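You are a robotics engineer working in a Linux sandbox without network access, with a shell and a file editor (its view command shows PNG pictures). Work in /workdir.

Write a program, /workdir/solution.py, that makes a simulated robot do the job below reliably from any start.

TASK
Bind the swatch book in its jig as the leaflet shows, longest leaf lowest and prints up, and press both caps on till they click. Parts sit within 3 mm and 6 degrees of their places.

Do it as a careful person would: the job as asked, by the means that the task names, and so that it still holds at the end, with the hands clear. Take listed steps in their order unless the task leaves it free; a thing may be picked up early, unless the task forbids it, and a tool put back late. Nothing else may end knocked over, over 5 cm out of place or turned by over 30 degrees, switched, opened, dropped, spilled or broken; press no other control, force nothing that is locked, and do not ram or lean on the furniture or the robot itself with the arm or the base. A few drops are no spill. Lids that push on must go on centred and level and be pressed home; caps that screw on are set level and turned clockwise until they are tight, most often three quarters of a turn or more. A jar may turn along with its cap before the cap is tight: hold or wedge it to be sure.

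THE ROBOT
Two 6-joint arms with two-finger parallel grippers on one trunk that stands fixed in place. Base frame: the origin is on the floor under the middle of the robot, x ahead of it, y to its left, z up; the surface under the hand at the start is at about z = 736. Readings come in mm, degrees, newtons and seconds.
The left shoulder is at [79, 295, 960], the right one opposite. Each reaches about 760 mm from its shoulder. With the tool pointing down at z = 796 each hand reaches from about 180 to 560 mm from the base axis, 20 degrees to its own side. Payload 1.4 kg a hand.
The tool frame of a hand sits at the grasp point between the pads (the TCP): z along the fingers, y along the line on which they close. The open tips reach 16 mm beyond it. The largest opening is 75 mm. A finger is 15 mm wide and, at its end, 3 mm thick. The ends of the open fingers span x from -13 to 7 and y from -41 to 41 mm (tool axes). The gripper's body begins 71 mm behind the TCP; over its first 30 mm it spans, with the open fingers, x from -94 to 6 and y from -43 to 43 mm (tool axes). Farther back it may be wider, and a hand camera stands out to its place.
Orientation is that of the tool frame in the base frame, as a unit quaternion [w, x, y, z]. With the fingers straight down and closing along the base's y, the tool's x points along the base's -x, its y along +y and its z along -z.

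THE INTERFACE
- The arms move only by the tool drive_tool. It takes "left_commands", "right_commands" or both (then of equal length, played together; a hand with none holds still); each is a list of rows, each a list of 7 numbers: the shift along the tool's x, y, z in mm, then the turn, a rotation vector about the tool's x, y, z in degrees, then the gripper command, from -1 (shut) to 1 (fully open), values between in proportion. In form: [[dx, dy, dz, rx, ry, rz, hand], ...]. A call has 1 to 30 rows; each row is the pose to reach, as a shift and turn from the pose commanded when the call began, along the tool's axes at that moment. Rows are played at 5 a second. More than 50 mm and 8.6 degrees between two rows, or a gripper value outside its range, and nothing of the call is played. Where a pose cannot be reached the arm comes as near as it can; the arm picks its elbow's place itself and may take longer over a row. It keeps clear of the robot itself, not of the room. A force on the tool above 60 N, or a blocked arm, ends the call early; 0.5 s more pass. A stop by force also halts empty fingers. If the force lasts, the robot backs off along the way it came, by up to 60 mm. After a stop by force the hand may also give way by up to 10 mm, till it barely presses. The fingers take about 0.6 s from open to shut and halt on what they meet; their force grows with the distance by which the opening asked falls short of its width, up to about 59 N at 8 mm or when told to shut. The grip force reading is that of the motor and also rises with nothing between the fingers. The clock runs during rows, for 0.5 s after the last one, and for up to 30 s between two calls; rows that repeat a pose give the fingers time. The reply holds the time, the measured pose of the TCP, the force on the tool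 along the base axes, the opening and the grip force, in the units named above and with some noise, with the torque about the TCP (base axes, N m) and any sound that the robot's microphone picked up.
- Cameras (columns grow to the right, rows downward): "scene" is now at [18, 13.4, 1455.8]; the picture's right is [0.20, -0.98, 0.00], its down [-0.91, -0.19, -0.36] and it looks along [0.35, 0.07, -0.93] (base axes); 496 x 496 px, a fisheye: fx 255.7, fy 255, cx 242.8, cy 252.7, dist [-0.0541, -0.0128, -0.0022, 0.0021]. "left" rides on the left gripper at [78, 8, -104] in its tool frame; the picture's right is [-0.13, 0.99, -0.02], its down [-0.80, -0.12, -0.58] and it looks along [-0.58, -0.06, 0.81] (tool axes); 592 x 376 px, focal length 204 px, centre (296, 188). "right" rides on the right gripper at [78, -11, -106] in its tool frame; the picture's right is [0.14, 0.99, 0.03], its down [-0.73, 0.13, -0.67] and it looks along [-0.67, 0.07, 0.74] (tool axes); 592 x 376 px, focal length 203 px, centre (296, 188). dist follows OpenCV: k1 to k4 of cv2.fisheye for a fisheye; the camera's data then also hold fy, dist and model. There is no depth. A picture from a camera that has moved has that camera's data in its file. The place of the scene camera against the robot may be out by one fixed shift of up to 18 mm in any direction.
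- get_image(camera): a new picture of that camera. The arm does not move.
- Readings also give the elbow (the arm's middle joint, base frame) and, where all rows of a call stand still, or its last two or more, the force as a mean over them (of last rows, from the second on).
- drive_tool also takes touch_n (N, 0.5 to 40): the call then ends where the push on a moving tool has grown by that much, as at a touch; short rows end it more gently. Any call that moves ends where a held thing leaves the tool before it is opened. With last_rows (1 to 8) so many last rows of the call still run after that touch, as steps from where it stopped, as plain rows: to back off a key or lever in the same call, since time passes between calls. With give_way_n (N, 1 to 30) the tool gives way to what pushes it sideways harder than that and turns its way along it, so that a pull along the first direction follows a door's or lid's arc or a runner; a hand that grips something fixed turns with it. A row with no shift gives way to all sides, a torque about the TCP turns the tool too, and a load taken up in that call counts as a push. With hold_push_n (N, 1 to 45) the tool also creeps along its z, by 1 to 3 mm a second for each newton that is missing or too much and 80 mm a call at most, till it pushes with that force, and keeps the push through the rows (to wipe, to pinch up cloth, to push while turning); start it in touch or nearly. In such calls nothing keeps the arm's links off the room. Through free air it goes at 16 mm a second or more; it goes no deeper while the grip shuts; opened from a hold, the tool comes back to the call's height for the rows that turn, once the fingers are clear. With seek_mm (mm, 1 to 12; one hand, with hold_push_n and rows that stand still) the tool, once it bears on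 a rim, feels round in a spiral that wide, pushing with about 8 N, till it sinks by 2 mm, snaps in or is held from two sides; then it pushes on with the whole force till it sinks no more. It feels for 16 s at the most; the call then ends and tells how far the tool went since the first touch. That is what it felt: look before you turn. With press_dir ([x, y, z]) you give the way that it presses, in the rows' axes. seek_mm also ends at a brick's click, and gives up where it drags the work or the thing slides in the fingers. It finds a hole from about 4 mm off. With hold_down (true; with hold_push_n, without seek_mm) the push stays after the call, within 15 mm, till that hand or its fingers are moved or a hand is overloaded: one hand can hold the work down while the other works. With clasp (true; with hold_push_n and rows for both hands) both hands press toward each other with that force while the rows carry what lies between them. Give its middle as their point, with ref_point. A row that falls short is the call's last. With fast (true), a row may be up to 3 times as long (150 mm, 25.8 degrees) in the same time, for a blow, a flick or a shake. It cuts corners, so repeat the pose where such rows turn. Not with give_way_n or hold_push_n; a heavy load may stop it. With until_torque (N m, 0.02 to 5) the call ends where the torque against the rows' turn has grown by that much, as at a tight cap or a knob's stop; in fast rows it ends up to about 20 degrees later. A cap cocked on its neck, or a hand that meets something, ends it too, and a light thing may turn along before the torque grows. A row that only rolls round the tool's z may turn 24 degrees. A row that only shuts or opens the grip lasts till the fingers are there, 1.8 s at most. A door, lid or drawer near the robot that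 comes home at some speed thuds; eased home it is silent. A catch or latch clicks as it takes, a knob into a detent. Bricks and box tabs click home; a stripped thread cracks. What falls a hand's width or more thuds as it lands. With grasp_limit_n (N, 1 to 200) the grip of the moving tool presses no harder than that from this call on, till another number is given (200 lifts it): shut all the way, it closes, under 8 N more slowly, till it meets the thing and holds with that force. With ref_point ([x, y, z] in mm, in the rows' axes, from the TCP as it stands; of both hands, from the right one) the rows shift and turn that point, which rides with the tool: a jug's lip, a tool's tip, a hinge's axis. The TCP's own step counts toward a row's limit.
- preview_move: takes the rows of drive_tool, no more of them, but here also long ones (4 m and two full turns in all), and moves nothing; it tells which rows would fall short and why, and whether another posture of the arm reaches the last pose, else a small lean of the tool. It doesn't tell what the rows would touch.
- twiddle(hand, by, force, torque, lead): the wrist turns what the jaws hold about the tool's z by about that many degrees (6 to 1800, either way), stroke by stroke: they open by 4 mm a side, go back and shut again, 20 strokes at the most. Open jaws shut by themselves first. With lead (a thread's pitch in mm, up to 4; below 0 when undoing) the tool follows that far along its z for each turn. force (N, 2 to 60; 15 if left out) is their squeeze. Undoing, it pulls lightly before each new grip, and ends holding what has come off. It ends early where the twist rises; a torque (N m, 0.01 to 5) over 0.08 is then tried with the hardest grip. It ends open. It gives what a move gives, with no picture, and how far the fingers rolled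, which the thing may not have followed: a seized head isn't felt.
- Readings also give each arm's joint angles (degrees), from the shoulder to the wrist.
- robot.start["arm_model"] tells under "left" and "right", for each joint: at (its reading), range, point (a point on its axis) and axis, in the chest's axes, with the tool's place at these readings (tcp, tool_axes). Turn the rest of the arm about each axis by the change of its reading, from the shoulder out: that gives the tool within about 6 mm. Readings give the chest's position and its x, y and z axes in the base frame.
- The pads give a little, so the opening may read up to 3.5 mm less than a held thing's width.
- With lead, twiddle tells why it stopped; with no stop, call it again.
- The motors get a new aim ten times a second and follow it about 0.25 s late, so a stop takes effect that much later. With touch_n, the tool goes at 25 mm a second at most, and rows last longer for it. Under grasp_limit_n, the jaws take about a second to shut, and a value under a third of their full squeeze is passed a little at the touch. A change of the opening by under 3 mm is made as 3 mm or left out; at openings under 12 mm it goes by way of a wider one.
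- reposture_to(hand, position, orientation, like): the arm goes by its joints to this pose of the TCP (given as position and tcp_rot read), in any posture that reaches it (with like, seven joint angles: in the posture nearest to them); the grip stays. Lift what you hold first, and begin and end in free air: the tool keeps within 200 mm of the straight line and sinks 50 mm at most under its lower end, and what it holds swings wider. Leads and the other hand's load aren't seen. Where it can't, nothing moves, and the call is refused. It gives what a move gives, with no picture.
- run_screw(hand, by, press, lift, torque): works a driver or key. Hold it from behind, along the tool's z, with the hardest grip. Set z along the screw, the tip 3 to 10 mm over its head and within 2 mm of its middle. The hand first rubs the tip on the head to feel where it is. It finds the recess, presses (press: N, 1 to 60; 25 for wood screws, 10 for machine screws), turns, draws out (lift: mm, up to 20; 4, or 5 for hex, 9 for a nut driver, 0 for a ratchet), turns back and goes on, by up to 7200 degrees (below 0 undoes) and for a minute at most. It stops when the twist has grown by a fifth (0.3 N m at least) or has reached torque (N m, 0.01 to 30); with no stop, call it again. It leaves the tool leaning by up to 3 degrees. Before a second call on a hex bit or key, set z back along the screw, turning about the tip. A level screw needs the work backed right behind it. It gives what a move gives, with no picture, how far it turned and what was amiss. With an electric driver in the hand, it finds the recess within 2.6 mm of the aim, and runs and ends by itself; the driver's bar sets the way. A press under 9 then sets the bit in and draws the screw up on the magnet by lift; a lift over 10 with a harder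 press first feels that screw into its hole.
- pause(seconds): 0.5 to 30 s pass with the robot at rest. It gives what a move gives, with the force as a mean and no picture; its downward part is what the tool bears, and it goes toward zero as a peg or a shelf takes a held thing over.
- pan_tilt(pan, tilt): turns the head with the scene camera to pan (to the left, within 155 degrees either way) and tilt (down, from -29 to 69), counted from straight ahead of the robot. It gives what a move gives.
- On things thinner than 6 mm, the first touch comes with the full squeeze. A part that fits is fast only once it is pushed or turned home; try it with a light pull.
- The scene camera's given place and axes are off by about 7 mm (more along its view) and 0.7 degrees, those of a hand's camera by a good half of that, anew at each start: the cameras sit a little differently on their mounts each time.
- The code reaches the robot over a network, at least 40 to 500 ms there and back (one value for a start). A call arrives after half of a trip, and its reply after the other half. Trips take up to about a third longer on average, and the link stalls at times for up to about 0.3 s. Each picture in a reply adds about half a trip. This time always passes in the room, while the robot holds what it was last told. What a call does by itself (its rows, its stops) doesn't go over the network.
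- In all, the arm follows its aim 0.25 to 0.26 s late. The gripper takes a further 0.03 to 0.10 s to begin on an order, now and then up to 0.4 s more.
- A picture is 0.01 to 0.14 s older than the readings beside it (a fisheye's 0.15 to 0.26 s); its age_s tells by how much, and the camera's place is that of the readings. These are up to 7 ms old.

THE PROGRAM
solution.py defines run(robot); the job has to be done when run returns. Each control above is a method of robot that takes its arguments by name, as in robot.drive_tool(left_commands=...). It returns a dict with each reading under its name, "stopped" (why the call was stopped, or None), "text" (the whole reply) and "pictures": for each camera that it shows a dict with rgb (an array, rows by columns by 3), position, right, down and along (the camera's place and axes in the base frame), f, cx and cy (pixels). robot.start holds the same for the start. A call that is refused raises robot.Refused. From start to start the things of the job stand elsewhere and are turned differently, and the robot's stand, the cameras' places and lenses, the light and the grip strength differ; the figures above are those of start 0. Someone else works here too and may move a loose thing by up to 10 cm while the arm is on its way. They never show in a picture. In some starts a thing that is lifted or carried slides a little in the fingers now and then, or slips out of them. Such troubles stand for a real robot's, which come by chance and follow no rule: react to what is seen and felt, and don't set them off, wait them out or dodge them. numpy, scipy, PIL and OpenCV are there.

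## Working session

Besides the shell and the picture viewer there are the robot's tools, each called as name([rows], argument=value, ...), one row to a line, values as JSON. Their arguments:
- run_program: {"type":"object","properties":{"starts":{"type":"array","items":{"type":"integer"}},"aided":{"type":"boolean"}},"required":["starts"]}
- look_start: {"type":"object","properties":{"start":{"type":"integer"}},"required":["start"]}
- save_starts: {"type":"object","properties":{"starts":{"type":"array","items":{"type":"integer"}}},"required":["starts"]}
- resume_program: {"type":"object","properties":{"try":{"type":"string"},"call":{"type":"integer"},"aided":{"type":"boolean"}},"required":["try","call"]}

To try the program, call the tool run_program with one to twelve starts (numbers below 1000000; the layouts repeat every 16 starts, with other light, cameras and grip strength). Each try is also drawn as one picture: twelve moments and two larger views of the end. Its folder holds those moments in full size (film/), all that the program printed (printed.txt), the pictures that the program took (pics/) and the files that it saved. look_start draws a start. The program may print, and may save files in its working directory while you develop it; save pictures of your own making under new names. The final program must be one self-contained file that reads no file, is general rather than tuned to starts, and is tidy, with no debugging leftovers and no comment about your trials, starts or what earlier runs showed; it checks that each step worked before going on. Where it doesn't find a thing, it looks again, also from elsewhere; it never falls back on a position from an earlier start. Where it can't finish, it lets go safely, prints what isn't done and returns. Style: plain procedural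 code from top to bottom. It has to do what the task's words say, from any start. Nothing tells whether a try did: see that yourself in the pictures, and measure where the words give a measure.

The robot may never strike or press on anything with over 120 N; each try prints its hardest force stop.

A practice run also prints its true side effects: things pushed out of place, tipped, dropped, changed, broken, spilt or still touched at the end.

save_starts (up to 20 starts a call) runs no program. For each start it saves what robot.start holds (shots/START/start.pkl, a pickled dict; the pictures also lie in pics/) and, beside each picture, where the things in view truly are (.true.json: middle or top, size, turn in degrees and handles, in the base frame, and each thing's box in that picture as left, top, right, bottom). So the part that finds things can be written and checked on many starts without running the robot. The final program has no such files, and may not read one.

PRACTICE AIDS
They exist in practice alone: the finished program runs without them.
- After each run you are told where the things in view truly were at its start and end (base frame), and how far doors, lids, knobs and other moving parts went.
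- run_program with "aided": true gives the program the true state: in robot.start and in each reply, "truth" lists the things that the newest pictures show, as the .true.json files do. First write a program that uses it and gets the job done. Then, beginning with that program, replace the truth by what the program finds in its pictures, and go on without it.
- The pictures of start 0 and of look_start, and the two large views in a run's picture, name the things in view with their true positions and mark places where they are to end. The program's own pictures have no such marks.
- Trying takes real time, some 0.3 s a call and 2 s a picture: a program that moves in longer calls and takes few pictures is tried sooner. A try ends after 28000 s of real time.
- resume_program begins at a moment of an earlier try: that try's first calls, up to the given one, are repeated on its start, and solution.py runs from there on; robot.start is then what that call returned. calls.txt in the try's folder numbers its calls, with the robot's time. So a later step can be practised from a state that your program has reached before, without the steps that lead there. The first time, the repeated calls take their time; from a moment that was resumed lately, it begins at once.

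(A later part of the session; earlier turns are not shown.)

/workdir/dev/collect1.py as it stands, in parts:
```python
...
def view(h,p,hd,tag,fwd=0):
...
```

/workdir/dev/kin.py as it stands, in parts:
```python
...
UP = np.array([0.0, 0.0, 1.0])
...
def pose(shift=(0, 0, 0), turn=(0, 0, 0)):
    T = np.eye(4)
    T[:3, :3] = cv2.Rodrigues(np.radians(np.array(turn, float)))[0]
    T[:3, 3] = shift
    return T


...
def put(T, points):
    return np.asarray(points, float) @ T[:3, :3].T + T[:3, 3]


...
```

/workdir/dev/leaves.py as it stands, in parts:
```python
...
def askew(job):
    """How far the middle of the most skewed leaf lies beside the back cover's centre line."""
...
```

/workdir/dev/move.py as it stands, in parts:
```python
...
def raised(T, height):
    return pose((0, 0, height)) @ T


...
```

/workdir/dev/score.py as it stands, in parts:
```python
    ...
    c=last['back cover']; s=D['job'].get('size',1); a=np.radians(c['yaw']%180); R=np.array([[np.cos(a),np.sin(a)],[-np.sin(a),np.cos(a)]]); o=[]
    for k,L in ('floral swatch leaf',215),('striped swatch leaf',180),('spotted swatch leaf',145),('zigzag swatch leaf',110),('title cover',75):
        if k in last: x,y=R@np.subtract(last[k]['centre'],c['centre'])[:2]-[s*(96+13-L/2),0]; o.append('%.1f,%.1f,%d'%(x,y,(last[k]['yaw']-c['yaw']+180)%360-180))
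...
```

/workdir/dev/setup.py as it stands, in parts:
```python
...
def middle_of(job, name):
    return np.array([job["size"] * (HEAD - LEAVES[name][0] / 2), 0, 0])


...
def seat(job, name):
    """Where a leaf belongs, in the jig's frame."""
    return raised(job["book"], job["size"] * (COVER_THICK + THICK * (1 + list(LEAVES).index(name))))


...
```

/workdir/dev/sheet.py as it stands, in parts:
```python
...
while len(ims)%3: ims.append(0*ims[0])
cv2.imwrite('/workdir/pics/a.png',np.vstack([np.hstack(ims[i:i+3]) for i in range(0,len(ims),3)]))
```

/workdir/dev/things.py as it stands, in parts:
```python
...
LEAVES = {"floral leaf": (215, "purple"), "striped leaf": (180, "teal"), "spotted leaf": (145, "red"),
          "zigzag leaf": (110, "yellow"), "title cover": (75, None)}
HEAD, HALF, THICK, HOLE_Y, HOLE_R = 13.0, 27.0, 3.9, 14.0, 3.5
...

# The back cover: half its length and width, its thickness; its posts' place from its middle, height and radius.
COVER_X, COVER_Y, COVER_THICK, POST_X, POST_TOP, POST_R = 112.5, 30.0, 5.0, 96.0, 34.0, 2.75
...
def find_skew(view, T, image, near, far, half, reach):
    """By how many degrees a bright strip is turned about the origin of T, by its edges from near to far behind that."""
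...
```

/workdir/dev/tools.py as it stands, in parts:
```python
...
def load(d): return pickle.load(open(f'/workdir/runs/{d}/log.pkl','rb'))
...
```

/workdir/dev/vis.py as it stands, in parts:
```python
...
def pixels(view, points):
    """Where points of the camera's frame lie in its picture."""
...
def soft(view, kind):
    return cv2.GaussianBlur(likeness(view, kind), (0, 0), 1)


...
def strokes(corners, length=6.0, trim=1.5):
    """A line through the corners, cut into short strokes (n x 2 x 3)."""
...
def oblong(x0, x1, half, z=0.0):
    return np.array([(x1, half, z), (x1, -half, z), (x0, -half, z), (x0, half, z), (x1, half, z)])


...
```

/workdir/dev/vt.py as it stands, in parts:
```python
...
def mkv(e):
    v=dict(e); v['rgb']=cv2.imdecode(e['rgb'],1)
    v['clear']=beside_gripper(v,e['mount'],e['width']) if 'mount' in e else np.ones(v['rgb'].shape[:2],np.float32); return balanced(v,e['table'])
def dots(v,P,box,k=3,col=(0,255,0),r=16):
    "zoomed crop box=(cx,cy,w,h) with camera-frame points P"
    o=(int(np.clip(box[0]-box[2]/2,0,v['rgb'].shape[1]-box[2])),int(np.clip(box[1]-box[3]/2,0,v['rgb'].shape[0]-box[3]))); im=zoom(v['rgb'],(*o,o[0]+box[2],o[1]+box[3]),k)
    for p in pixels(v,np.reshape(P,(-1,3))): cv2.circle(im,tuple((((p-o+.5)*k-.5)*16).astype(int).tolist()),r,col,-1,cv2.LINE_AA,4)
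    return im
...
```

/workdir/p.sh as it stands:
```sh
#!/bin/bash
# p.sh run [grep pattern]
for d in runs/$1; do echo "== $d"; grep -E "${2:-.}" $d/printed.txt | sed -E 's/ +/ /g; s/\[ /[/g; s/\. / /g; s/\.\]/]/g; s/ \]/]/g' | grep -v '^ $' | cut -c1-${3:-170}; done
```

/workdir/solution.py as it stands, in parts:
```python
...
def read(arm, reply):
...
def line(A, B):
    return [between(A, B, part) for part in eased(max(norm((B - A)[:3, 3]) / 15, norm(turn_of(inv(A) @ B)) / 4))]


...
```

```bash
cd /workdir/dev; cat > /tmp/e.py <<'E'
from raw import *
S=pickle.load(open('/tmp/askew.pkl','rb'))
V={'now':lambda v:-v['wood'],'dark-wood':lambda v:soft(v,'dark')-v['wood'],'dark':lambda v:soft(v,'dark'),'grey-wood':lambda v:soft(v,'dark')*(1-soft(v,'tinted'))-v['wood'],
   'nopurple':lambda v:-v['wood']-soft(v,'purple'),'notint':lambda v:-soft(v,'tinted'),'none':None}
R={k:[] for k in V}; TR=[]; names=[]
for run,e,last in S:
    if not all(k+' swatch leaf' in last for k in('floral','striped','spotted')): continue
    v=mkv(e); book,s=e['book']; c=last['back cover']; a=np.radians(c['yaw']%180); n=np.array([-np.sin(a),np.cos(a)])
    TR.append([n@np.subtract(last[k+' swatch leaf']['centre'],c['centre'])[:2] for k in('floral','striped','spotted')]); names.append((run,e['n']))
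    for k,f in V.items():
        j=dict(book=book.copy(),size=s)
        if f: j['book']=book@pose(turn=UP*find_skew(v,v['jig']@raised(book,0.7*COVER_THICK),f(v),100,200,s*COVER_Y,8))
        o=[]
        for name,(length,colour) in list(LEAVES.items())[:3]:
            tail=s*(length-HEAD); o.append(np.radians(find_skew(v,v['jig']@seat(j,name),soft(v,colour),tail-30,tail-2,s*HALF,4.5))*middle_of(j,name)[0])
        R[k].append(o)
TR=np.array(TR); print(len(TR),'true |floral| pct',np.percentile(abs(TR[:,0]),[50,90,97,100]))
for k,x in R.items():
    x=np.array(x); print(k,'rms',np.sqrt(((x-TR)**2).mean(0)),'bias',(x-TR).mean(0),'slope',((x*TR).sum(0)/(TR*TR).sum(0)),'max',abs(x-TR).max(0),'pass',(abs(x).max(1)<1.6).sum(),'worst passed',np.sort(abs(TR[abs(x).max(1)<1.6]).max(1))[-5:])
x=np.array(R['now']); y=np.array(R['dark-wood'])
for i in np.argsort(-abs(TR[:,0]))[:14]: print(names[i],TR[i],x[i],y[i])
E
PYTHONPATH=$PYTHONPATH:. python3 /tmp/e.py | tail -32
```

```text
161 true |floral| pct [0.24 1.1  1.9  3.16]
now rms [1.66 1.77 1.37] bias [0.37 0.34 0.42] slope [ 0.32 -0.3   0.14] max [7.94 8.59 6.41] pass 149 worst passed [2.09 2.81 3.11 3.16 3.21]
dark-wood rms [1.63 1.74 1.36] bias [0.39 0.36 0.44] slope [ 0.45 -0.23  0.19] max [7.94 8.59 6.41] pass 145 worst passed [1.82 1.89 1.91 2.09 2.81]
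dark rms [1.8  1.85 1.45] bias [0.55 0.49 0.53] slope [ 0.63 -0.18  0.26] max [7.94 8.59 6.41] pass 137 worst passed [1.58 1.6  1.82 1.89 1.91]
grey-wood rms [1.64 1.75 1.36] bias [0.35 0.33 0.41] slope [ 0.38 -0.27  0.17] max [7.94 8.59 6.41] pass 147 worst passed [1.91 2.09 2.81 3.11 3.16]
nopurple rms [1.66 1.77 1.36] bias [0.32 0.3  0.39] slope [ 0.32 -0.3   0.14] max [7.94 8.59 6.41] pass 149 worst passed [2.09 2.81 3.11 3.16 3.21]
notint rms [1.63 1.75 1.35] bias [0.25 0.24 0.35] slope [ 0.41 -0.24  0.2 ] max [7.94 8.59 6.41] pass 146 worst passed [1.89 1.91 2.09 2.09 2.81]
none rms [1.68 1.77 1.38] bias [0.37 0.34 0.42] slope [ 0.74 -0.08  0.28] max [7.94 8.59 6.41] pass 141 worst passed [1.6  1.89 2.09 2.09 2.34]
('078_start4001', 1566) [-3.16 -2.65 -1.06] [-2.82 -2.3  -1.48] [-3.61 -2.94 -1.98]
('057_start2039', 491) [2.89 3.05 3.16] [1.24 1.01 1.36] [1.85 1.51 1.75]
('057_start2039', 319) [2.89 3.05 3.21] [1.24 1.01 1.46] [1.7  1.38 1.75]
('078_start4006', 727) [ 2.81  0.34 -0.15] [ 0.82 -1.07 -0.93] [ 1.15 -0.8  -0.72]
('054_start2038', 436) [ 1.91 -0.66 -0.15] [ 0.49 -0.93 -0.72] [ 0.65 -0.8  -0.62]
('049_start2013', 693) [-1.89 -1.   -1.06] [-0.33 -0.13 -0.1 ] [-0.49 -0.27 -0.21]
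('053_start2029', 1131) [-1.89 -2.   -3.11] [-0.33 -0.4  -1.44] [-0.65 -0.66 -1.64]
('078_start4006', 427) [ 1.82  0.34 -0.15] [ 0.66 -1.2  -0.83] [ 0.98 -0.93 -0.62]
('049_start2011', 589) [ 1.26  0.75 -0.59] [ 0.7   0.28 -0.88] [ 0.52  0.14 -0.99]
('053_start2027', 559) [ 1.24  0.57 -0.33] [ 0.52  0.28 -0.55] [ 0.52  0.28 -0.55]
('049_start2010', 638) [ 1.2  -0.89 -0.11] [ 0.5  -0.4   0.83] [ 0.66 -0.27  0.94]
('063_start3013', 881) [-1.17 -0.57 -0.24] [-0.49 -0.13  0.41] [-0.33  0.    0.52]
('049_start2005', 746) [-1.17 -0.66 -0.15] [ 0.   -0.13  0.  ] [0.16 0.   0.1 ]
('078_start4015', 838) [ 1.17 -0.25  0.41] [0.35 0.   0.11] [0.35 0.   0.11]
```

```bash
cd /workdir/dev; cat > /tmp/e.py <<'E'
from raw import *
S=pickle.load(open('/tmp/askew.pkl','rb'))
W=lambda v:-v['wood']; DW=lambda v:soft(v,'dark')-v['wood']; DK=lambda v:soft(v,'dark'); VAL=lambda v:-cv2.GaussianBlur(v['colour'].max(2),(0,0),0.7)
V={'now':(W,100,200),'dw170':(DW,170,207),'dk170':(DK,170,207),'dk195':(DK,195,207),'dk202':(DK,202.5,207),'dw202':(DW,202.5,207),'val202':(VAL,202.5,207),'val170':(VAL,170,207),'none':None}
R={k:[] for k in V}; TR=[]; names=[]; ims=[]
for run,e,last in S:
    if not all(k+' swatch leaf' in last for k in('floral','striped','spotted')): continue
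    v=mkv(e); book,s=e['book']; c=last['back cover']; a=np.radians(c['yaw']%180); n=np.array([-np.sin(a),np.cos(a)])
    if not 20<pixels(v,put(v['jig']@book,(-200*s,0,0)))[1]<200 or run[:3]<'049': continue
    TR.append([n@np.subtract(last[k+' swatch leaf']['centre'],c['centre'])[:2] for k in('floral','striped','spotted')]); names.append((run,e['n'],c['tilt']))
    for k,f in V.items():
        j=dict(book=book.copy(),size=s)
        if f: j['book']=book@pose(turn=UP*find_skew(v,v['jig']@raised(book,0.7*COVER_THICK),f[0](v),f[1]*s,f[2]*s,s*COVER_Y,8))
        o=[]
        for name,(length,colour) in list(LEAVES.items())[:3]:
            tail=s*(length-HEAD); o.append(np.radians(find_skew(v,v['jig']@seat(j,name),soft(v,colour),tail-30,tail-2,s*HALF,4.5))*middle_of(j,name)[0])
        R[k].append(o)
        if k=='dk202' and (run,e['n']) in[('057_start2039',491),('053_start2029',1131),('049_start2013',693),('054_start2038',436),('078_start4001',1566),('078_start4006',727)]:
            C=put(v['jig']@raised(j['book'],3.5)@pose((-s*POST_X,0,0)),s*strokes(oblong(-COVER_X,COVER_X,COVER_Y),10)[:,0]); u=pixels(v,put(v['jig']@book,(-150*s,0,0)))
            im=dots(dict(v,rgb=v['rgb'][...,::-1].copy()),C,(*u,155,155),3,r=20); cv2.putText(im,run,(3,14),0,0.5,(0,255,255),1); ims.append(im)
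while len(ims)%3: ims.append(0*ims[0])
cv2.imwrite('/workdir/pics/a.png',np.vstack([np.hstack(ims[i:i+3]) for i in range(0,len(ims),3)]))
TR=np.array(TR); print(len(TR),'true |floral| pct',np.percentile(abs(TR[:,0]),[50,90,97,100]))
for k,x in R.items():
    x=np.array(x); print(k,'rms',np.sqrt(((x-TR)**2).mean(0)),'slope',((x*TR).sum(0)/(TR*TR).sum(0)),'max',abs(x-TR).max(0),'pass',(abs(x).max(1)<1.6).sum(),'worst passed',np.sort(abs(TR[abs(x).max(1)<1.6]).max(1))[-5:])
x=np.array(R['now']); y=np.array(R['dk202']); z=np.array(R['dw170'])
for i in np.argsort(-abs(TR).max(1))[:10]: print(names[i],TR[i],x[i],y[i],z[i])
for i in np.argsort(-abs(TR-y).max(1))[:6]: print(' ',names[i],TR[i],x[i],y[i],z[i])
E
PYTHONPATH=$PYTHONPATH:. python3 /tmp/e.py | tail -32
```

```text
132 true |floral| pct [0.24 1.16 1.97 3.16]
now rms [1.83 1.95 1.5 ] slope [ 0.27 -0.37  0.08] max [7.94 8.59 6.41] pass 121 worst passed [2.81 3.11 3.16 3.16 3.21]
dw170 rms [1.77 1.91 1.48] slope [ 0.52 -0.23  0.16] max [7.94 8.59 6.41] pass 116 worst passed [1.82 1.89 1.91 2.09 2.81]
dk170 rms [1.77 1.9  1.48] slope [ 0.63 -0.2   0.18] max [7.94 8.59 6.41] pass 116 worst passed [1.82 1.89 1.91 2.09 2.34]
dk195 rms [1.76 1.9  1.48] slope [ 0.63 -0.19  0.18] max [7.94 8.59 6.41] pass 118 worst passed [1.89 1.91 2.09 2.34 2.81]
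dk202 rms [1.76 1.89 1.47] slope [ 0.63 -0.19  0.18] max [7.94 8.59 6.41] pass 117 worst passed [1.82 1.89 1.91 2.09 2.34]
dw202 rms [1.76 1.9  1.47] slope [ 0.6  -0.21  0.17] max [7.94 8.59 6.41] pass 117 worst passed [1.82 1.89 1.91 2.09 2.09]
val202 rms [1.77 1.91 1.48] slope [ 0.64 -0.24  0.16] max [7.94 8.59 6.41] pass 114 worst passed [1.6  1.6  1.89 1.91 3.11]
val170 rms [3.06 2.96 2.15] slope [1.03 0.16 0.42] max [8.25 8.59 6.41] pass 76 worst passed [1.6  1.89 2.09 2.09 3.11]
none rms [1.84 1.95 1.51] slope [ 0.77 -0.13  0.23] max [7.94 8.59 6.41] pass 112 worst passed [1.6  1.89 2.09 2.09 2.34]
('057_start2039', 319, 0) [2.89 3.05 3.21] [1.24 1.01 1.46] [2.62 2.14 2.33] [2.16 1.76 2.04]
('078_start4001', 1566, 0) [-3.16 -2.65 -1.06] [-0.94 -0.77 -0.3 ] [-3.61 -2.94 -1.98] [-3.61 -2.94 -1.98]
('057_start2039', 491, 0) [2.89 3.05 3.16] [1.39 1.13 1.46] [2.62 2.14 2.24] [2.16 1.76 1.94]
('053_start2029', 1131, 0) [-1.89 -2.   -3.11] [-0.33 -0.4  -1.44] [-0.65 -0.66 -1.64] [-0.65 -0.66 -1.64]
('078_start4006', 727, 0) [ 2.81  0.34 -0.15] [ 0.66 -1.2  -1.03] [ 1.64 -0.4  -0.41] [ 1.31 -0.67 -0.62]
('053_start2021', 1807, 0) [-0.09 -2.65 -1.15] [ 0.33 -2.01 -1.03] [ 0.33 -2.01 -1.03] [ 0.16 -2.14 -1.14]
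('063_start3016', 333, 0) [ 0.93  2.34 -1.26] [ 0.16  0.78 -2.  ] [ 0.95  1.42 -1.5 ] [ 0.64  1.17 -1.7 ]
('054_start2031', 985, 3) [-0.   -2.12 -1.41] [7.94 6.47 5.  ] [7.94 6.47 5.  ] [7.94 6.47 5.  ]
('054_start2031', 1076, 3) [-0.   -2.12 -1.41] [7.94 6.47 5.  ] [7.94 6.47 5.  ] [7.94 6.47 5.  ]
('054_start2031', 1011, 3) [-0.   -2.12 -1.41] [7.94 6.47 5.  ] [7.94 6.47 5.  ] [7.94 6.47 5.  ]
  ('054_start2031', 1076, 3) [-0.   -2.12 -1.41] [7.94 6.47 5.  ] [7.94 6.47 5.  ] [7.94 6.47 5.  ]
  ('054_start2031', 1011, 3) [-0.   -2.12 -1.41] [7.94 6.47 5.  ] [7.94 6.47 5.  ] [7.94 6.47 5.  ]
  ('054_start2031', 985, 3) [-0.   -2.12 -1.41] [7.94 6.47 5.  ] [7.94 6.47 5.  ] [7.94 6.47 5.  ]
  ('054_start2031', 1057, 3) [-0.   -2.12 -1.41] [7.94 6.47 5.  ] [7.94 6.47 5.  ] [7.94 6.47 5.  ]
  ('054_start2031', 1030, 3) [-0.   -2.12 -1.41] [7.94 6.47 5.  ] [7.94 6.47 5.  ] [7.94 6.47 5.  ]
  ('054_start2031', 1096, 3) [-0.   -2.12 -1.41] [7.94 6.47 5.  ] [7.94 6.47 5.  ] [7.94 6.47 5.  ]
```

View /workdir/pics/a.png

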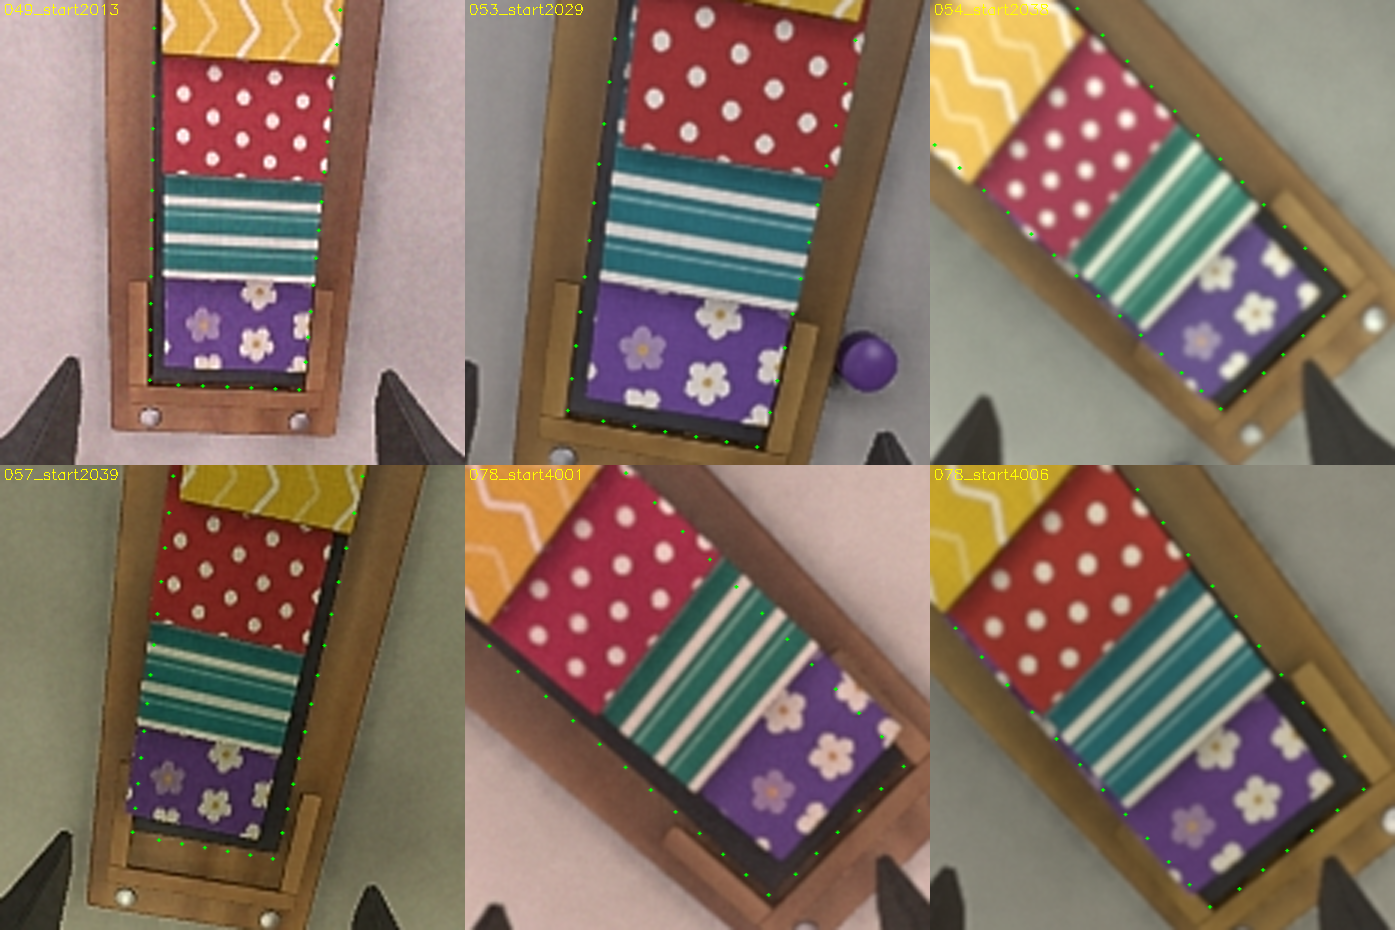

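```bash
cd /workdir; ./p.sh '078_start4001' 'askew|stack|short|Not done|bound,|CHECKPOINT (square|0|1)' 150 | tail -32; cd dev; sed -i "s/or run\[:3\]<'049': continue/or run[:3]<'049' or run=='054_start2031': continue/; s/^cv2.imwrite.*//" /tmp/e.py; PYTHONPATH=$PYTHONPATH:. python3 /tmp/e.py | sed -n '1,10p;21,26p'
```

```text
== runs/078_start4001
#455 CHECKPOINT square
#458 askew [0.16 0.13 1.09] -0.131
#458 CHECKPOINT 0
#1480 CHECKPOINT 1
The book is bound, and both caps have clicked.
#1566 askew [2.82 2.3 1.48] 0.175
#1574 short 1.24
#1575 stack -8.4
#1576 stack width 51
#1580 askew [0 0.26 0.1] -0.225
125 true |floral| pct [0.28 1.17 2.16 3.16]
now rms [0.71 0.68 0.63] slope [0.27 0.36 0.53] max [2.22 2.05 1.76] pass 120 worst passed [2.81 3.11 3.16 3.16 3.21]
dw170 rms [0.54 0.54 0.57] slope [0.52 0.54 0.62] max [1.5  1.34 1.47] pass 115 worst passed [1.82 1.89 1.91 2.09 2.81]
dk170 rms [0.52 0.52 0.58] slope [0.63 0.58 0.63] max [1.5  1.34 1.52] pass 115 worst passed [1.82 1.89 1.91 2.09 2.34]
dk195 rms [0.51 0.51 0.57] slope [0.64 0.58 0.64] max [1.5  1.34 1.52] pass 117 worst passed [1.89 1.91 2.09 2.34 2.81]
dk202 rms [0.5  0.49 0.56] slope [0.63 0.58 0.64] max [1.5  1.34 1.47] pass 116 worst passed [1.82 1.89 1.91 2.09 2.34]
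dw202 rms [0.51 0.51 0.56] slope [0.6  0.56 0.63] max [1.5  1.34 1.47] pass 116 worst passed [1.82 1.89 1.91 2.09 2.09]
val202 rms [0.54 0.56 0.59] slope [0.64 0.52 0.61] max [1.59 1.47 1.57] pass 113 worst passed [1.6  1.6  1.89 1.91 3.11]
val170 rms [2.6  2.38 1.7 ] slope [1.03 1.01 0.9 ] max [8.25 6.49 5.71] pass 76 worst passed [1.6  1.89 2.09 2.09 3.11]
none rms [0.75 0.67 0.65] slope [0.77 0.66 0.7 ] max [3.86 3.02 2.58] pass 111 worst passed [1.6  1.89 2.09 2.09 2.34]
  ('049_start2005', 746, 0) [-1.17 -0.66 -0.15] [ 0.   -0.13  0.  ] [0.33 0.13 0.21] [0.33 0.13 0.21]
  ('053_start2029', 1131, 0) [-1.89 -2.   -3.11] [-0.33 -0.4  -1.44] [-0.65 -0.66 -1.64] [-0.65 -0.66 -1.64]
  ('049_start2010', 467, 0) [ 1.1  -1.   -1.21] [ 0.66 -0.4   0.21] [ 0.66 -0.4   0.21] [ 0.66 -0.4   0.21]
  ('058_start2036', 231, 4) [ 1.03  0.35 -0.34] [ 0.34 -0.96 -0.42] [ 0.34 -0.96 -0.42] [ 0.34 -0.96 -0.42]
  ('052_start2020', 940, 0) [ 0.07 -0.3  -0.67] [0.34 0.14 0.53] [0.34 0.14 0.53] [0.17 0.   0.42]
  ('078_start4006', 727, 0) [ 2.81  0.34 -0.15] [ 0.66 -1.2  -1.03] [ 1.64 -0.4  -0.41] [ 1.31 -0.67 -0.62]
```

```bash
cd /workdir && grep -n "def askew" -A 30 dev/leaves.py && grep -n "def square_stack" -A 60 dev/leaves.py && grep -n "def find_skew" -A 40 dev/*.py | head -80 && cat final.sh
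```

```text
307:def askew(job):
308-    """How far the middle of the most skewed leaf lies beside the back cover's centre line."""
309-    view, size = inspect(job, put(job["book"], (-140, 0, 20)), 55, 35), job["size"]
310-    cover = view["jig"] @ raised(job["book"], 0.7 * COVER_THICK)
311-    job["book"] = job["book"] @ pose(turn=UP * find_skew(view, cover, -view["wood"], 100, 200, size * COVER_Y, 8))
312-    offsets = []
313-    for name, (length, colour) in list(LEAVES.items())[:3]:
314-        tail = size * (length - HEAD)
315-        skew = find_skew(view, view["jig"] @ seat(job, name), soft(view, colour), tail - 30, tail - 2, size * HALF, 4.5)
316-        offsets.append(abs(np.radians(skew) * middle_of(job, name)[0]))
317-    say('askew', np.array(offsets), heading_of(job["book"]))  #D
318-    return max(offsets)
319-
320-
321-def pinch_stack(job):
322-    """Even up the long leaves by pinching them together just above the back cover."""
323-    arm = straddle(job, seat(job, "spotted leaf") @ pose((-112 * job["size"], 0, 0)), 2.6 * THICK * job["size"])
324-    grip_to(arm, 0, grasp_limit_n=15)
325-    say('stack width', arm['width'])  #D
326-    let_go(arm, 18)
327-
328-
329-def square_stack(job):
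330-    """Whether the leaves lie square on the back cover, after evening them up as often as it takes."""
331-    job["tried"] = []
332-    for tolerance in 1.6, 1.8, 2.0, 2.3, 2.6, 2.8:
333-        try:
334-            free_hands(job, None)
335-            if askew(job) < tolerance:
336-                return True
337-            pinch_stack(job)
329:def square_stack(job):
330-    """Whether the leaves lie square on the back cover, after evening them up as often as it takes."""
331-    job["tried"] = []
332-    for tolerance in 1.6, 1.8, 2.0, 2.3, 2.6, 2.8:
333-        try:
334-            free_hands(job, None)
335-            if askew(job) < tolerance:
336-                return True
337-            pinch_stack(job)
338-        except Setback as setback:
339-            say('SETBACK', setback)  #D
340-            print(f"squaring the leaves: {setback}")
341-    return False
dev/final_066.py:490:def find_skew(view, T, image, near, far, half, reach):
dev/final_066.py-491-    """By how many degrees a bright strip is turned about the origin of T, by its edges from near to far behind that."""
dev/final_066.py-492-    x, y, side = (v.ravel() for v in np.meshgrid(np.linspace(-far, -near, 16), (0.5, 1, 2, 3), (1, -1)))
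dev/final_066.py-493-    turns = np.arange(-reach, reach, 0.1)
dev/final_066.py-494-    poses = [T @ pose(turn=turn * UP) for turn in turns]
dev/final_066.py-495-    inside, outside = (pixels(view, np.array([put(X, np.c_[x, side * out, 0 * x]) for X in poses]))
dev/final_066.py-496-                       for out in (half - y, half + y))
dev/final_066.py-497-    seen = sample(view["clear"], inside, cv2.INTER_NEAREST) * sample(view["clear"], outside, cv2.INTER_NEAREST)
dev/final_066.py-498-    return turns[((sample(image, inside) - sample(image, outside)) * seen).sum(1).argmax()]
dev/final_066.py-499-
dev/final_066.py-500-
dev/final_066.py-501-def fit_tips(view, size, guess, reach, height, which):
dev/final_066.py-502-    """Pose (camera's frame) of the point midway between the posts' tips, and how well they show.
dev/final_066.py-503-
dev/final_066.py-504-    The posts are brighter than the back cover, and darker than paper that lies this height below their tips. The shiny
dev/final_066.py-505-    tips themselves may be either."""
dev/final_066.py-506-    grey = np.log(cv2.GaussianBlur(view["colour"].mean(2), (0, 0), 0.5) + 0.1)
dev/final_066.py-507-    gradient = np.dstack(np.gradient(grey)[::-1]) * view["clear"][..., None]
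dev/final_066.py-508-    gradient /= np.hypot(np.linalg.norm(gradient, axis=2, keepdims=True), 0.08)
dev/final_066.py-509-    shifts = np.array([(x, y, 0) for x, y in itertools.product(np.arange(-reach, reach + 0.1, 0.2), repeat=2)])
dev/final_066.py-510-
dev/final_066.py-511-    def darker_within(edges):
dev/final_066.py-512-        ends = pixels(view, put(guess, edges))
dev/final_066.py-513-        normal = (ends[:, 1] - ends[:, 0])[:, ::-1] * [1, -1]
dev/final_066.py-514-        found = sample(gradient, pixels(view, put(guess, shifts[:, None] + edges.mean(1))), cv2.INTER_LINEAR)
dev/final_066.py-515-        return (found * normal).sum((1, 2)) / np.linalg.norm(normal, axis=1).sum()
dev/final_066.py-516-
dev/final_066.py-517-    score, radii = -0.01 * np.linalg.norm(shifts, axis=1), size * np.array([1.5, POST_R, 3.2 if height else POST_R])
dev/final_066.py-518-    for centre in size * PAIR[list(which)]:
dev/final_066.py-519-        shank = darker_within(silhouette(guess, centre + drum(radii, (0, -2.5, -height or -10)), 1))
dev/final_066.py-520-        tip = darker_within(strokes(ring(*centre, radii[0]), trim=0))
dev/final_066.py-521-        score += (0.7 * shank + np.maximum(-0.6 * tip, 0.25 * tip) if height else -0.5 * (shank + tip)) / len(which)
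dev/final_066.py-522-    best = shifts[score.argmax()]
dev/final_066.py-523-    rival = score[np.linalg.norm(shifts - best, axis=1) > 1.6].max()
dev/final_066.py-524-    return guess @ pose(best), min(score.max(), 4 * (score.max() - rival))
dev/final_066.py-525-
dev/final_066.py-526-
dev/final_066.py-527-# A cap's frame lies under its middle, z up. Its tumble is the angle by which its dome has fallen from z toward x.
dev/final_066.py-528-CAP_R, CAP_SIDE, CAP_TOP = 8.0, 12.0, 14.0
dev/final_066.py-529-CAP_BOXES = [("purple", -7, 7, -7, 7, 1.3), ("purple", -24, 24, -24, 24, -2)]
dev/final_066.py-530-
--
dev/final_071.py:490:def find_skew(view, T, image, near, far, half, reach):
dev/final_071.py-491-    """By how many degrees a bright strip is turned about the origin of T, by its edges from near to far behind that."""
dev/final_071.py-492-    x, y, side = (v.ravel() for v in np.meshgrid(np.linspace(-far, -near, 16), (0.5, 1, 2, 3), (1, -1)))
dev/final_071.py-493-    turns = np.arange(-reach, reach, 0.1)
dev/final_071.py-494-    poses = [T @ pose(turn=turn * UP) for turn in turns]
dev/final_071.py-495-    inside, outside = (pixels(view, np.array([put(X, np.c_[x, side * out, 0 * x]) for X in poses]))
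dev/final_071.py-496-                       for out in (half - y, half + y))
dev/final_071.py-497-    seen = sample(view["clear"], inside, cv2.INTER_NEAREST) * sample(view["clear"], outside, cv2.INTER_NEAREST)
dev/final_071.py-498-    return turns[((sample(image, inside) - sample(image, outside)) * seen).sum(1).argmax()]
dev/final_071.py-499-
dev/final_071.py-500-
dev/final_071.py-501-def fit_tips(view, size, guess, reach, height, which):
dev/final_071.py-502-    """Pose (camera's frame) of the point midway between the posts' tips, and how well they show.
dev/final_071.py-503-
dev/final_071.py-504-    The posts are brighter than the back cover, and darker than paper that lies this height below their tips. The shiny
dev/final_071.py-505-    tips themselves may be either."""
dev/final_071.py-506-    grey = np.log(cv2.GaussianBlur(view["colour"].mean(2), (0, 0), 0.5) + 0.1)
dev/final_071.py-507-    gradient = np.dstack(np.gradient(grey)[::-1]) * view["clear"][..., None]
dev/final_071.py-508-    gradient /= np.hypot(np.linalg.norm(gradient, axis=2, keepdims=True), 0.08)
dev/final_071.py-509-    shifts = np.array([(x, y, 0) for x, y in itertools.product(np.arange(-reach, reach + 0.1, 0.2), repeat=2)])
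dev/final_071.py-510-
dev/final_071.py-511-    def darker_within(edges):
dev/final_071.py-512-        ends = pixels(view, put(guess, edges))
dev/final_071.py-513-        normal = (ends[:, 1] - ends[:, 0])[:, ::-1] * [1, -1]
dev/final_071.py-514-        found = sample(gradient, pixels(view, put(guess, shifts[:, None] + edges.mean(1))), cv2.INTER_LINEAR)
dev/final_071.py-515-        return (found * normal).sum((1, 2)) / np.linalg.norm(normal, axis=1).sum()
dev/final_071.py-516-
dev/final_071.py-517-    score, radii = -0.01 * np.linalg.norm(shifts, axis=1), size * np.array([1.5, POST_R, 3.2 if height else POST_R])
dev/final_071.py-518-    for centre in size * PAIR[list(which)]:
dev/final_071.py-519-        shank = darker_within(silhouette(guess, centre + drum(radii, (0, -2.5, -height or -10)), 1))
dev/final_071.py-520-        tip = darker_within(strokes(ring(*centre, radii[0]), trim=0))
dev/final_071.py-521-        score += (0.7 * shank + np.maximum(-0.6 * tip, 0.25 * tip) if height else -0.5 * (shank + tip)) / len(which)
dev/final_071.py-522-    best = shifts[score.argmax()]
dev/final_071.py-523-    rival = score[np.linalg.norm(shifts - best, axis=1) > 1.6].max()
dev/final_071.py-524-    return guess @ pose(best), min(score.max(), 4 * (score.max() - rival))
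dev/final_071.py-525-
dev/final_071.py-526-
dev/final_071.py-527-# A cap's frame lies under its middle, z up. Its tumble is the angle by which its dome has fallen from z toward x.
#!/bin/bash
cd /workdir; ./build.sh setup hand leaves caps job; sed -i '/#D$/d' solution.py; python3 -m py_compile solution.py; python3 dev/lint.py; awk 'length>120' solution.py
```

```bash
cd /workdir && cat /tmp/e.py | head -80; grep -n "def soft" -A 8 dev/vis.py dev/things.py; grep -n "def find_skew" -A 12 dev/things.py dev/vis.py; grep -n "COVER_" dev/things.py | head
```

```text
from raw import *
S=pickle.load(open('/tmp/askew.pkl','rb'))
W=lambda v:-v['wood']; DW=lambda v:soft(v,'dark')-v['wood']; DK=lambda v:soft(v,'dark'); VAL=lambda v:-cv2.GaussianBlur(v['colour'].max(2),(0,0),0.7)
V={'now':(W,100,200),'dw170':(DW,170,207),'dk170':(DK,170,207),'dk195':(DK,195,207),'dk202':(DK,202.5,207),'dw202':(DW,202.5,207),'val202':(VAL,202.5,207),'val170':(VAL,170,207),'none':None}
R={k:[] for k in V}; TR=[]; names=[]; ims=[]
for run,e,last in S:
    if not all(k+' swatch leaf' in last for k in('floral','striped','spotted')): continue
    v=mkv(e); book,s=e['book']; c=last['back cover']; a=np.radians(c['yaw']%180); n=np.array([-np.sin(a),np.cos(a)])
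    if not 20<pixels(v,put(v['jig']@book,(-200*s,0,0)))[1]<200 or run[:3]<'049' or run=='054_start2031': continue
    TR.append([n@np.subtract(last[k+' swatch leaf']['centre'],c['centre'])[:2] for k in('floral','striped','spotted')]); names.append((run,e['n'],c['tilt']))
    for k,f in V.items():
        j=dict(book=book.copy(),size=s)
        if f: j['book']=book@pose(turn=UP*find_skew(v,v['jig']@raised(book,0.7*COVER_THICK),f[0](v),f[1]*s,f[2]*s,s*COVER_Y,8))
        o=[]
        for name,(length,colour) in list(LEAVES.items())[:3]:
            tail=s*(length-HEAD); o.append(np.radians(find_skew(v,v['jig']@seat(j,name),soft(v,colour),tail-30,tail-2,s*HALF,4.5))*middle_of(j,name)[0])
        R[k].append(o)
        if k=='dk202' and (run,e['n']) in[('057_start2039',491),('053_start2029',1131),('049_start2013',693),('054_start2038',436),('078_start4001',1566),('078_start4006',727)]:
            C=put(v['jig']@raised(j['book'],3.5)@pose((-s*POST_X,0,0)),s*strokes(oblong(-COVER_X,COVER_X,COVER_Y),10)[:,0]); u=pixels(v,put(v['jig']@book,(-150*s,0,0)))
            im=dots(dict(v,rgb=v['rgb'][...,::-1].copy()),C,(*u,155,155),3,r=20); cv2.putText(im,run,(3,14),0,0.5,(0,255,255),1); ims.append(im)
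while len(ims)%3: ims.append(0*ims[0])

TR=np.array(TR); print(len(TR),'true |floral| pct',np.percentile(abs(TR[:,0]),[50,90,97,100]))
for k,x in R.items():
    x=np.array(x); print(k,'rms',np.sqrt(((x-TR)**2).mean(0)),'slope',((x*TR).sum(0)/(TR*TR).sum(0)),'max',abs(x-TR).max(0),'pass',(abs(x).max(1)<1.6).sum(),'worst passed',np.sort(abs(TR[abs(x).max(1)<1.6]).max(1))[-5:])
x=np.array(R['now']); y=np.array(R['dk202']); z=np.array(R['dw170'])
for i in np.argsort(-abs(TR).max(1))[:10]: print(names[i],TR[i],x[i],y[i],z[i])
for i in np.argsort(-abs(TR-y).max(1))[:6]: print(' ',names[i],TR[i],x[i],y[i],z[i])
dev/vis.py:102:def soft(view, kind):
dev/vis.py-103-    return cv2.GaussianBlur(likeness(view, kind), (0, 0), 1)
dev/vis.py-104-
dev/vis.py-105-
dev/vis.py-106-def match(view, boxes, z, xs, ys, headings, step=2.5, count=1):
dev/vis.py-107-    """Best (score, pose) of a flat thing at height z. A box is: kind of colour, x from, x to, y from, y to, weight."""
dev/vis.py-108-    x, y = np.meshgrid(np.arange(xs[0] - 150, xs[1] + 150, step), np.arange(ys[0] - 150, ys[1] + 150, step))
dev/vis.py-109-    uv, seen = plane_pixels(view, x, y, z)
dev/vis.py-110-    maps = {kind: (sample(likeness(view, kind), uv, cv2.INTER_LINEAR) * seen + 0.3 * (1 - seen)).astype(np.float32)
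dev/things.py:161:def find_skew(view, T, image, near, far, half, reach):
dev/things.py-162-    """By how many degrees a bright strip is turned about the origin of T, by its edges from near to far behind that."""
dev/things.py-163-    x, y, side = (v.ravel() for v in np.meshgrid(np.linspace(-far, -near, 16), (0.5, 1, 2, 3), (1, -1)))
dev/things.py-164-    turns = np.arange(-reach, reach, 0.1)
dev/things.py-165-    poses = [T @ pose(turn=turn * UP) for turn in turns]
dev/things.py-166-    inside, outside = (pixels(view, np.array([put(X, np.c_[x, side * out, 0 * x]) for X in poses]))
dev/things.py-167-                       for out in (half - y, half + y))
dev/things.py-168-    seen = sample(view["clear"], inside, cv2.INTER_NEAREST) * sample(view["clear"], outside, cv2.INTER_NEAREST)
dev/things.py-169-    return turns[((sample(image, inside) - sample(image, outside)) * seen).sum(1).argmax()]
dev/things.py-170-
dev/things.py-171-
dev/things.py-172-def fit_tips(view, size, guess, reach, height, which):
dev/things.py-173-    """Pose (camera's frame) of the point midway between the posts' tips, and how well they show.
146:COVER_X, COVER_Y, COVER_THICK, POST_X, POST_TOP, POST_R = 112.5, 30.0, 5.0, 96.0, 34.0, 2.75
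155:    edges, spread = strokes(oblong(-COVER_X, COVER_X, COVER_Y), 10, 3), np.array([12, 12, 4, 0.05])
```

```bash
cd /workdir && sed -n 300,345p dev/leaves.py
```

```text
                return
        except Setback as setback:
            say('SETBACK', setback)  #D
            print(f"{name}: {setback}")
    raise Setback(f"the {name} could not be bound")


def askew(job):
    """How far the middle of the most skewed leaf lies beside the back cover's centre line."""
    view, size = inspect(job, put(job["book"], (-140, 0, 20)), 55, 35), job["size"]
    cover = view["jig"] @ raised(job["book"], 0.7 * COVER_THICK)
    job["book"] = job["book"] @ pose(turn=UP * find_skew(view, cover, -view["wood"], 100, 200, size * COVER_Y, 8))
    offsets = []
    for name, (length, colour) in list(LEAVES.items())[:3]:
        tail = size * (length - HEAD)
        skew = find_skew(view, view["jig"] @ seat(job, name), soft(view, colour), tail - 30, tail - 2, size * HALF, 4.5)
        offsets.append(abs(np.radians(skew) * middle_of(job, name)[0]))
    say('askew', np.array(offsets), heading_of(job["book"]))  #D
    return max(offsets)


def pinch_stack(job):
    """Even up the long leaves by pinching them together just above the back cover."""
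    arm = straddle(job, seat(job, "spotted leaf") @ pose((-112 * job["size"], 0, 0)), 2.6 * THICK * job["size"])
    grip_to(arm, 0, grasp_limit_n=15)
    say('stack width', arm['width'])  #D
    let_go(arm, 18)


def square_stack(job):
    """Whether the leaves lie square on the back cover, after evening them up as often as it takes."""
    job["tried"] = []
    for tolerance in 1.6, 1.8, 2.0, 2.3, 2.6, 2.8:
        try:
            free_hands(job, None)
            if askew(job) < tolerance:
                return True
            pinch_stack(job)
        except Setback as setback:
            say('SETBACK', setback)  #D
            print(f"squaring the leaves: {setback}")
    return False
```

```bash
cd /workdir && python3 - <<'E'
p='dev/leaves.py'; s=open(p).read()
old='''    job["book"] = job["book"] @ pose(turn=UP * find_skew(view, cover, -view["wood"], 100, 200, size * COVER_Y, 8))
'''
new='''    skew = find_skew(view, cover, soft(view, "dark") - view["wood"], 202.5 * size, 207 * size, size * COVER_Y, 8)
    job["book"] = job["book"] @ pose(turn=UP * skew)
'''
assert old in s
s=s.replace(old,new)
old='''    """How far the middle of the most skewed leaf lies beside the back cover's centre line."""
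'''
new='''    """How far the middle of the most skewed leaf lies beside the centre line that the back cover's bare tail shows."""
'''
assert old in s
s=s.replace(old,new)
open(p,'w').write(s)
E
./final.sh; wc -l solution.py; grep -n "#D\|say(\|drop2\|truth" solution.py | head; cd dev && PYTHONPATH=$PYTHONPATH:. python3 /tmp/e.py
```

```text
unused set()
long [] 1976 lines
1975 solution.py
125 true |floral| pct [0.28 1.17 2.16 3.16]
now rms [0.71 0.68 0.63] slope [0.27 0.36 0.53] max [2.22 2.05 1.76] pass 120 worst passed [2.81 3.11 3.16 3.16 3.21]
dw170 rms [0.54 0.54 0.57] slope [0.52 0.54 0.62] max [1.5  1.34 1.47] pass 115 worst passed [1.82 1.89 1.91 2.09 2.81]
dk170 rms [0.52 0.52 0.58] slope [0.63 0.58 0.63] max [1.5  1.34 1.52] pass 115 worst passed [1.82 1.89 1.91 2.09 2.34]
dk195 rms [0.51 0.51 0.57] slope [0.64 0.58 0.64] max [1.5  1.34 1.52] pass 117 worst passed [1.89 1.91 2.09 2.34 2.81]
dk202 rms [0.5  0.49 0.56] slope [0.63 0.58 0.64] max [1.5  1.34 1.47] pass 116 worst passed [1.82 1.89 1.91 2.09 2.34]
dw202 rms [0.51 0.51 0.56] slope [0.6  0.56 0.63] max [1.5  1.34 1.47] pass 116 worst passed [1.82 1.89 1.91 2.09 2.09]
val202 rms [0.54 0.56 0.59] slope [0.64 0.52 0.61] max [1.59 1.47 1.57] pass 113 worst passed [1.6  1.6  1.89 1.91 3.11]
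val170 rms [2.6  2.38 1.7 ] slope [1.03 1.01 0.9 ] max [8.25 6.49 5.71] pass 76 worst passed [1.6  1.89 2.09 2.09 3.11]
none rms [0.75 0.67 0.65] slope [0.77 0.66 0.7 ] max [3.86 3.02 2.58] pass 111 worst passed [1.6  1.89 2.09 2.09 2.34]
('057_start2039', 319, 0) [2.89 3.05 3.21] [1.24 1.01 1.46] [2.62 2.14 2.33] [2.16 1.76 2.04]
('078_start4001', 1566, 0) [-3.16 -2.65 -1.06] [-0.94 -0.77 -0.3 ] [-3.61 -2.94 -1.98] [-3.61 -2.94 -1.98]
('057_start2039', 491, 0) [2.89 3.05 3.16] [1.39 1.13 1.46] [2.62 2.14 2.24] [2.16 1.76 1.94]
('053_start2029', 1131, 0) [-1.89 -2.   -3.11] [-0.33 -0.4  -1.44] [-0.65 -0.66 -1.64] [-0.65 -0.66 -1.64]
('078_start4006', 727, 0) [ 2.81  0.34 -0.15] [ 0.66 -1.2  -1.03] [ 1.64 -0.4  -0.41] [ 1.31 -0.67 -0.62]
('053_start2021', 1807, 0) [-0.09 -2.65 -1.15] [ 0.33 -2.01 -1.03] [ 0.33 -2.01 -1.03] [ 0.16 -2.14 -1.14]
('063_start3016', 333, 0) [ 0.93  2.34 -1.26] [ 0.16  0.78 -2.  ] [ 0.95  1.42 -1.5 ] [ 0.64  1.17 -1.7 ]
('053_start2016', 886, 0) [1.1  1.1  2.09] [0.36 0.29 1.57] [0.53 0.44 1.68] [0.53 0.44 1.68]
('053_start2016', 1544, 0) [1.1  1.1  2.09] [0.53 0.44 1.57] [0.53 0.44 1.57] [0.53 0.44 1.57]
('054_start2038', 436, 0) [ 1.91 -0.66 -0.15] [ 0.33 -1.07 -0.82] [ 1.31 -0.27 -0.21] [ 0.82 -0.67 -0.51]
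  ('049_start2005', 746, 0) [-1.17 -0.66 -0.15] [ 0.   -0.13  0.  ] [0.33 0.13 0.21] [0.33 0.13 0.21]
  ('053_start2029', 1131, 0) [-1.89 -2.   -3.11] [-0.33 -0.4  -1.44] [-0.65 -0.66 -1.64] [-0.65 -0.66 -1.64]
  ('049_start2010', 467, 0) [ 1.1  -1.   -1.21] [ 0.66 -0.4   0.21] [ 0.66 -0.4   0.21] [ 0.66 -0.4   0.21]
  ('058_start2036', 231, 4) [ 1.03  0.35 -0.34] [ 0.34 -0.96 -0.42] [ 0.34 -0.96 -0.42] [ 0.34 -0.96 -0.42]
  ('052_start2020', 940, 0) [ 0.07 -0.3  -0.67] [0.34 0.14 0.53] [0.34 0.14 0.53] [0.17 0.   0.42]
  ('078_start4006', 727, 0) [ 2.81  0.34 -0.15] [ 0.66 -1.2  -1.03] [ 1.64 -0.4  -0.41] [ 1.31 -0.67 -0.62]
```

```bash
cd /workdir && cp solution.py dev/final_079.py && mkdir -p dev/bak14 && cp dev/{kin,vis,things,move,setup,hand,leaves,caps,job}.py dev/bak14/ && echo ok
```

```text
ok
```

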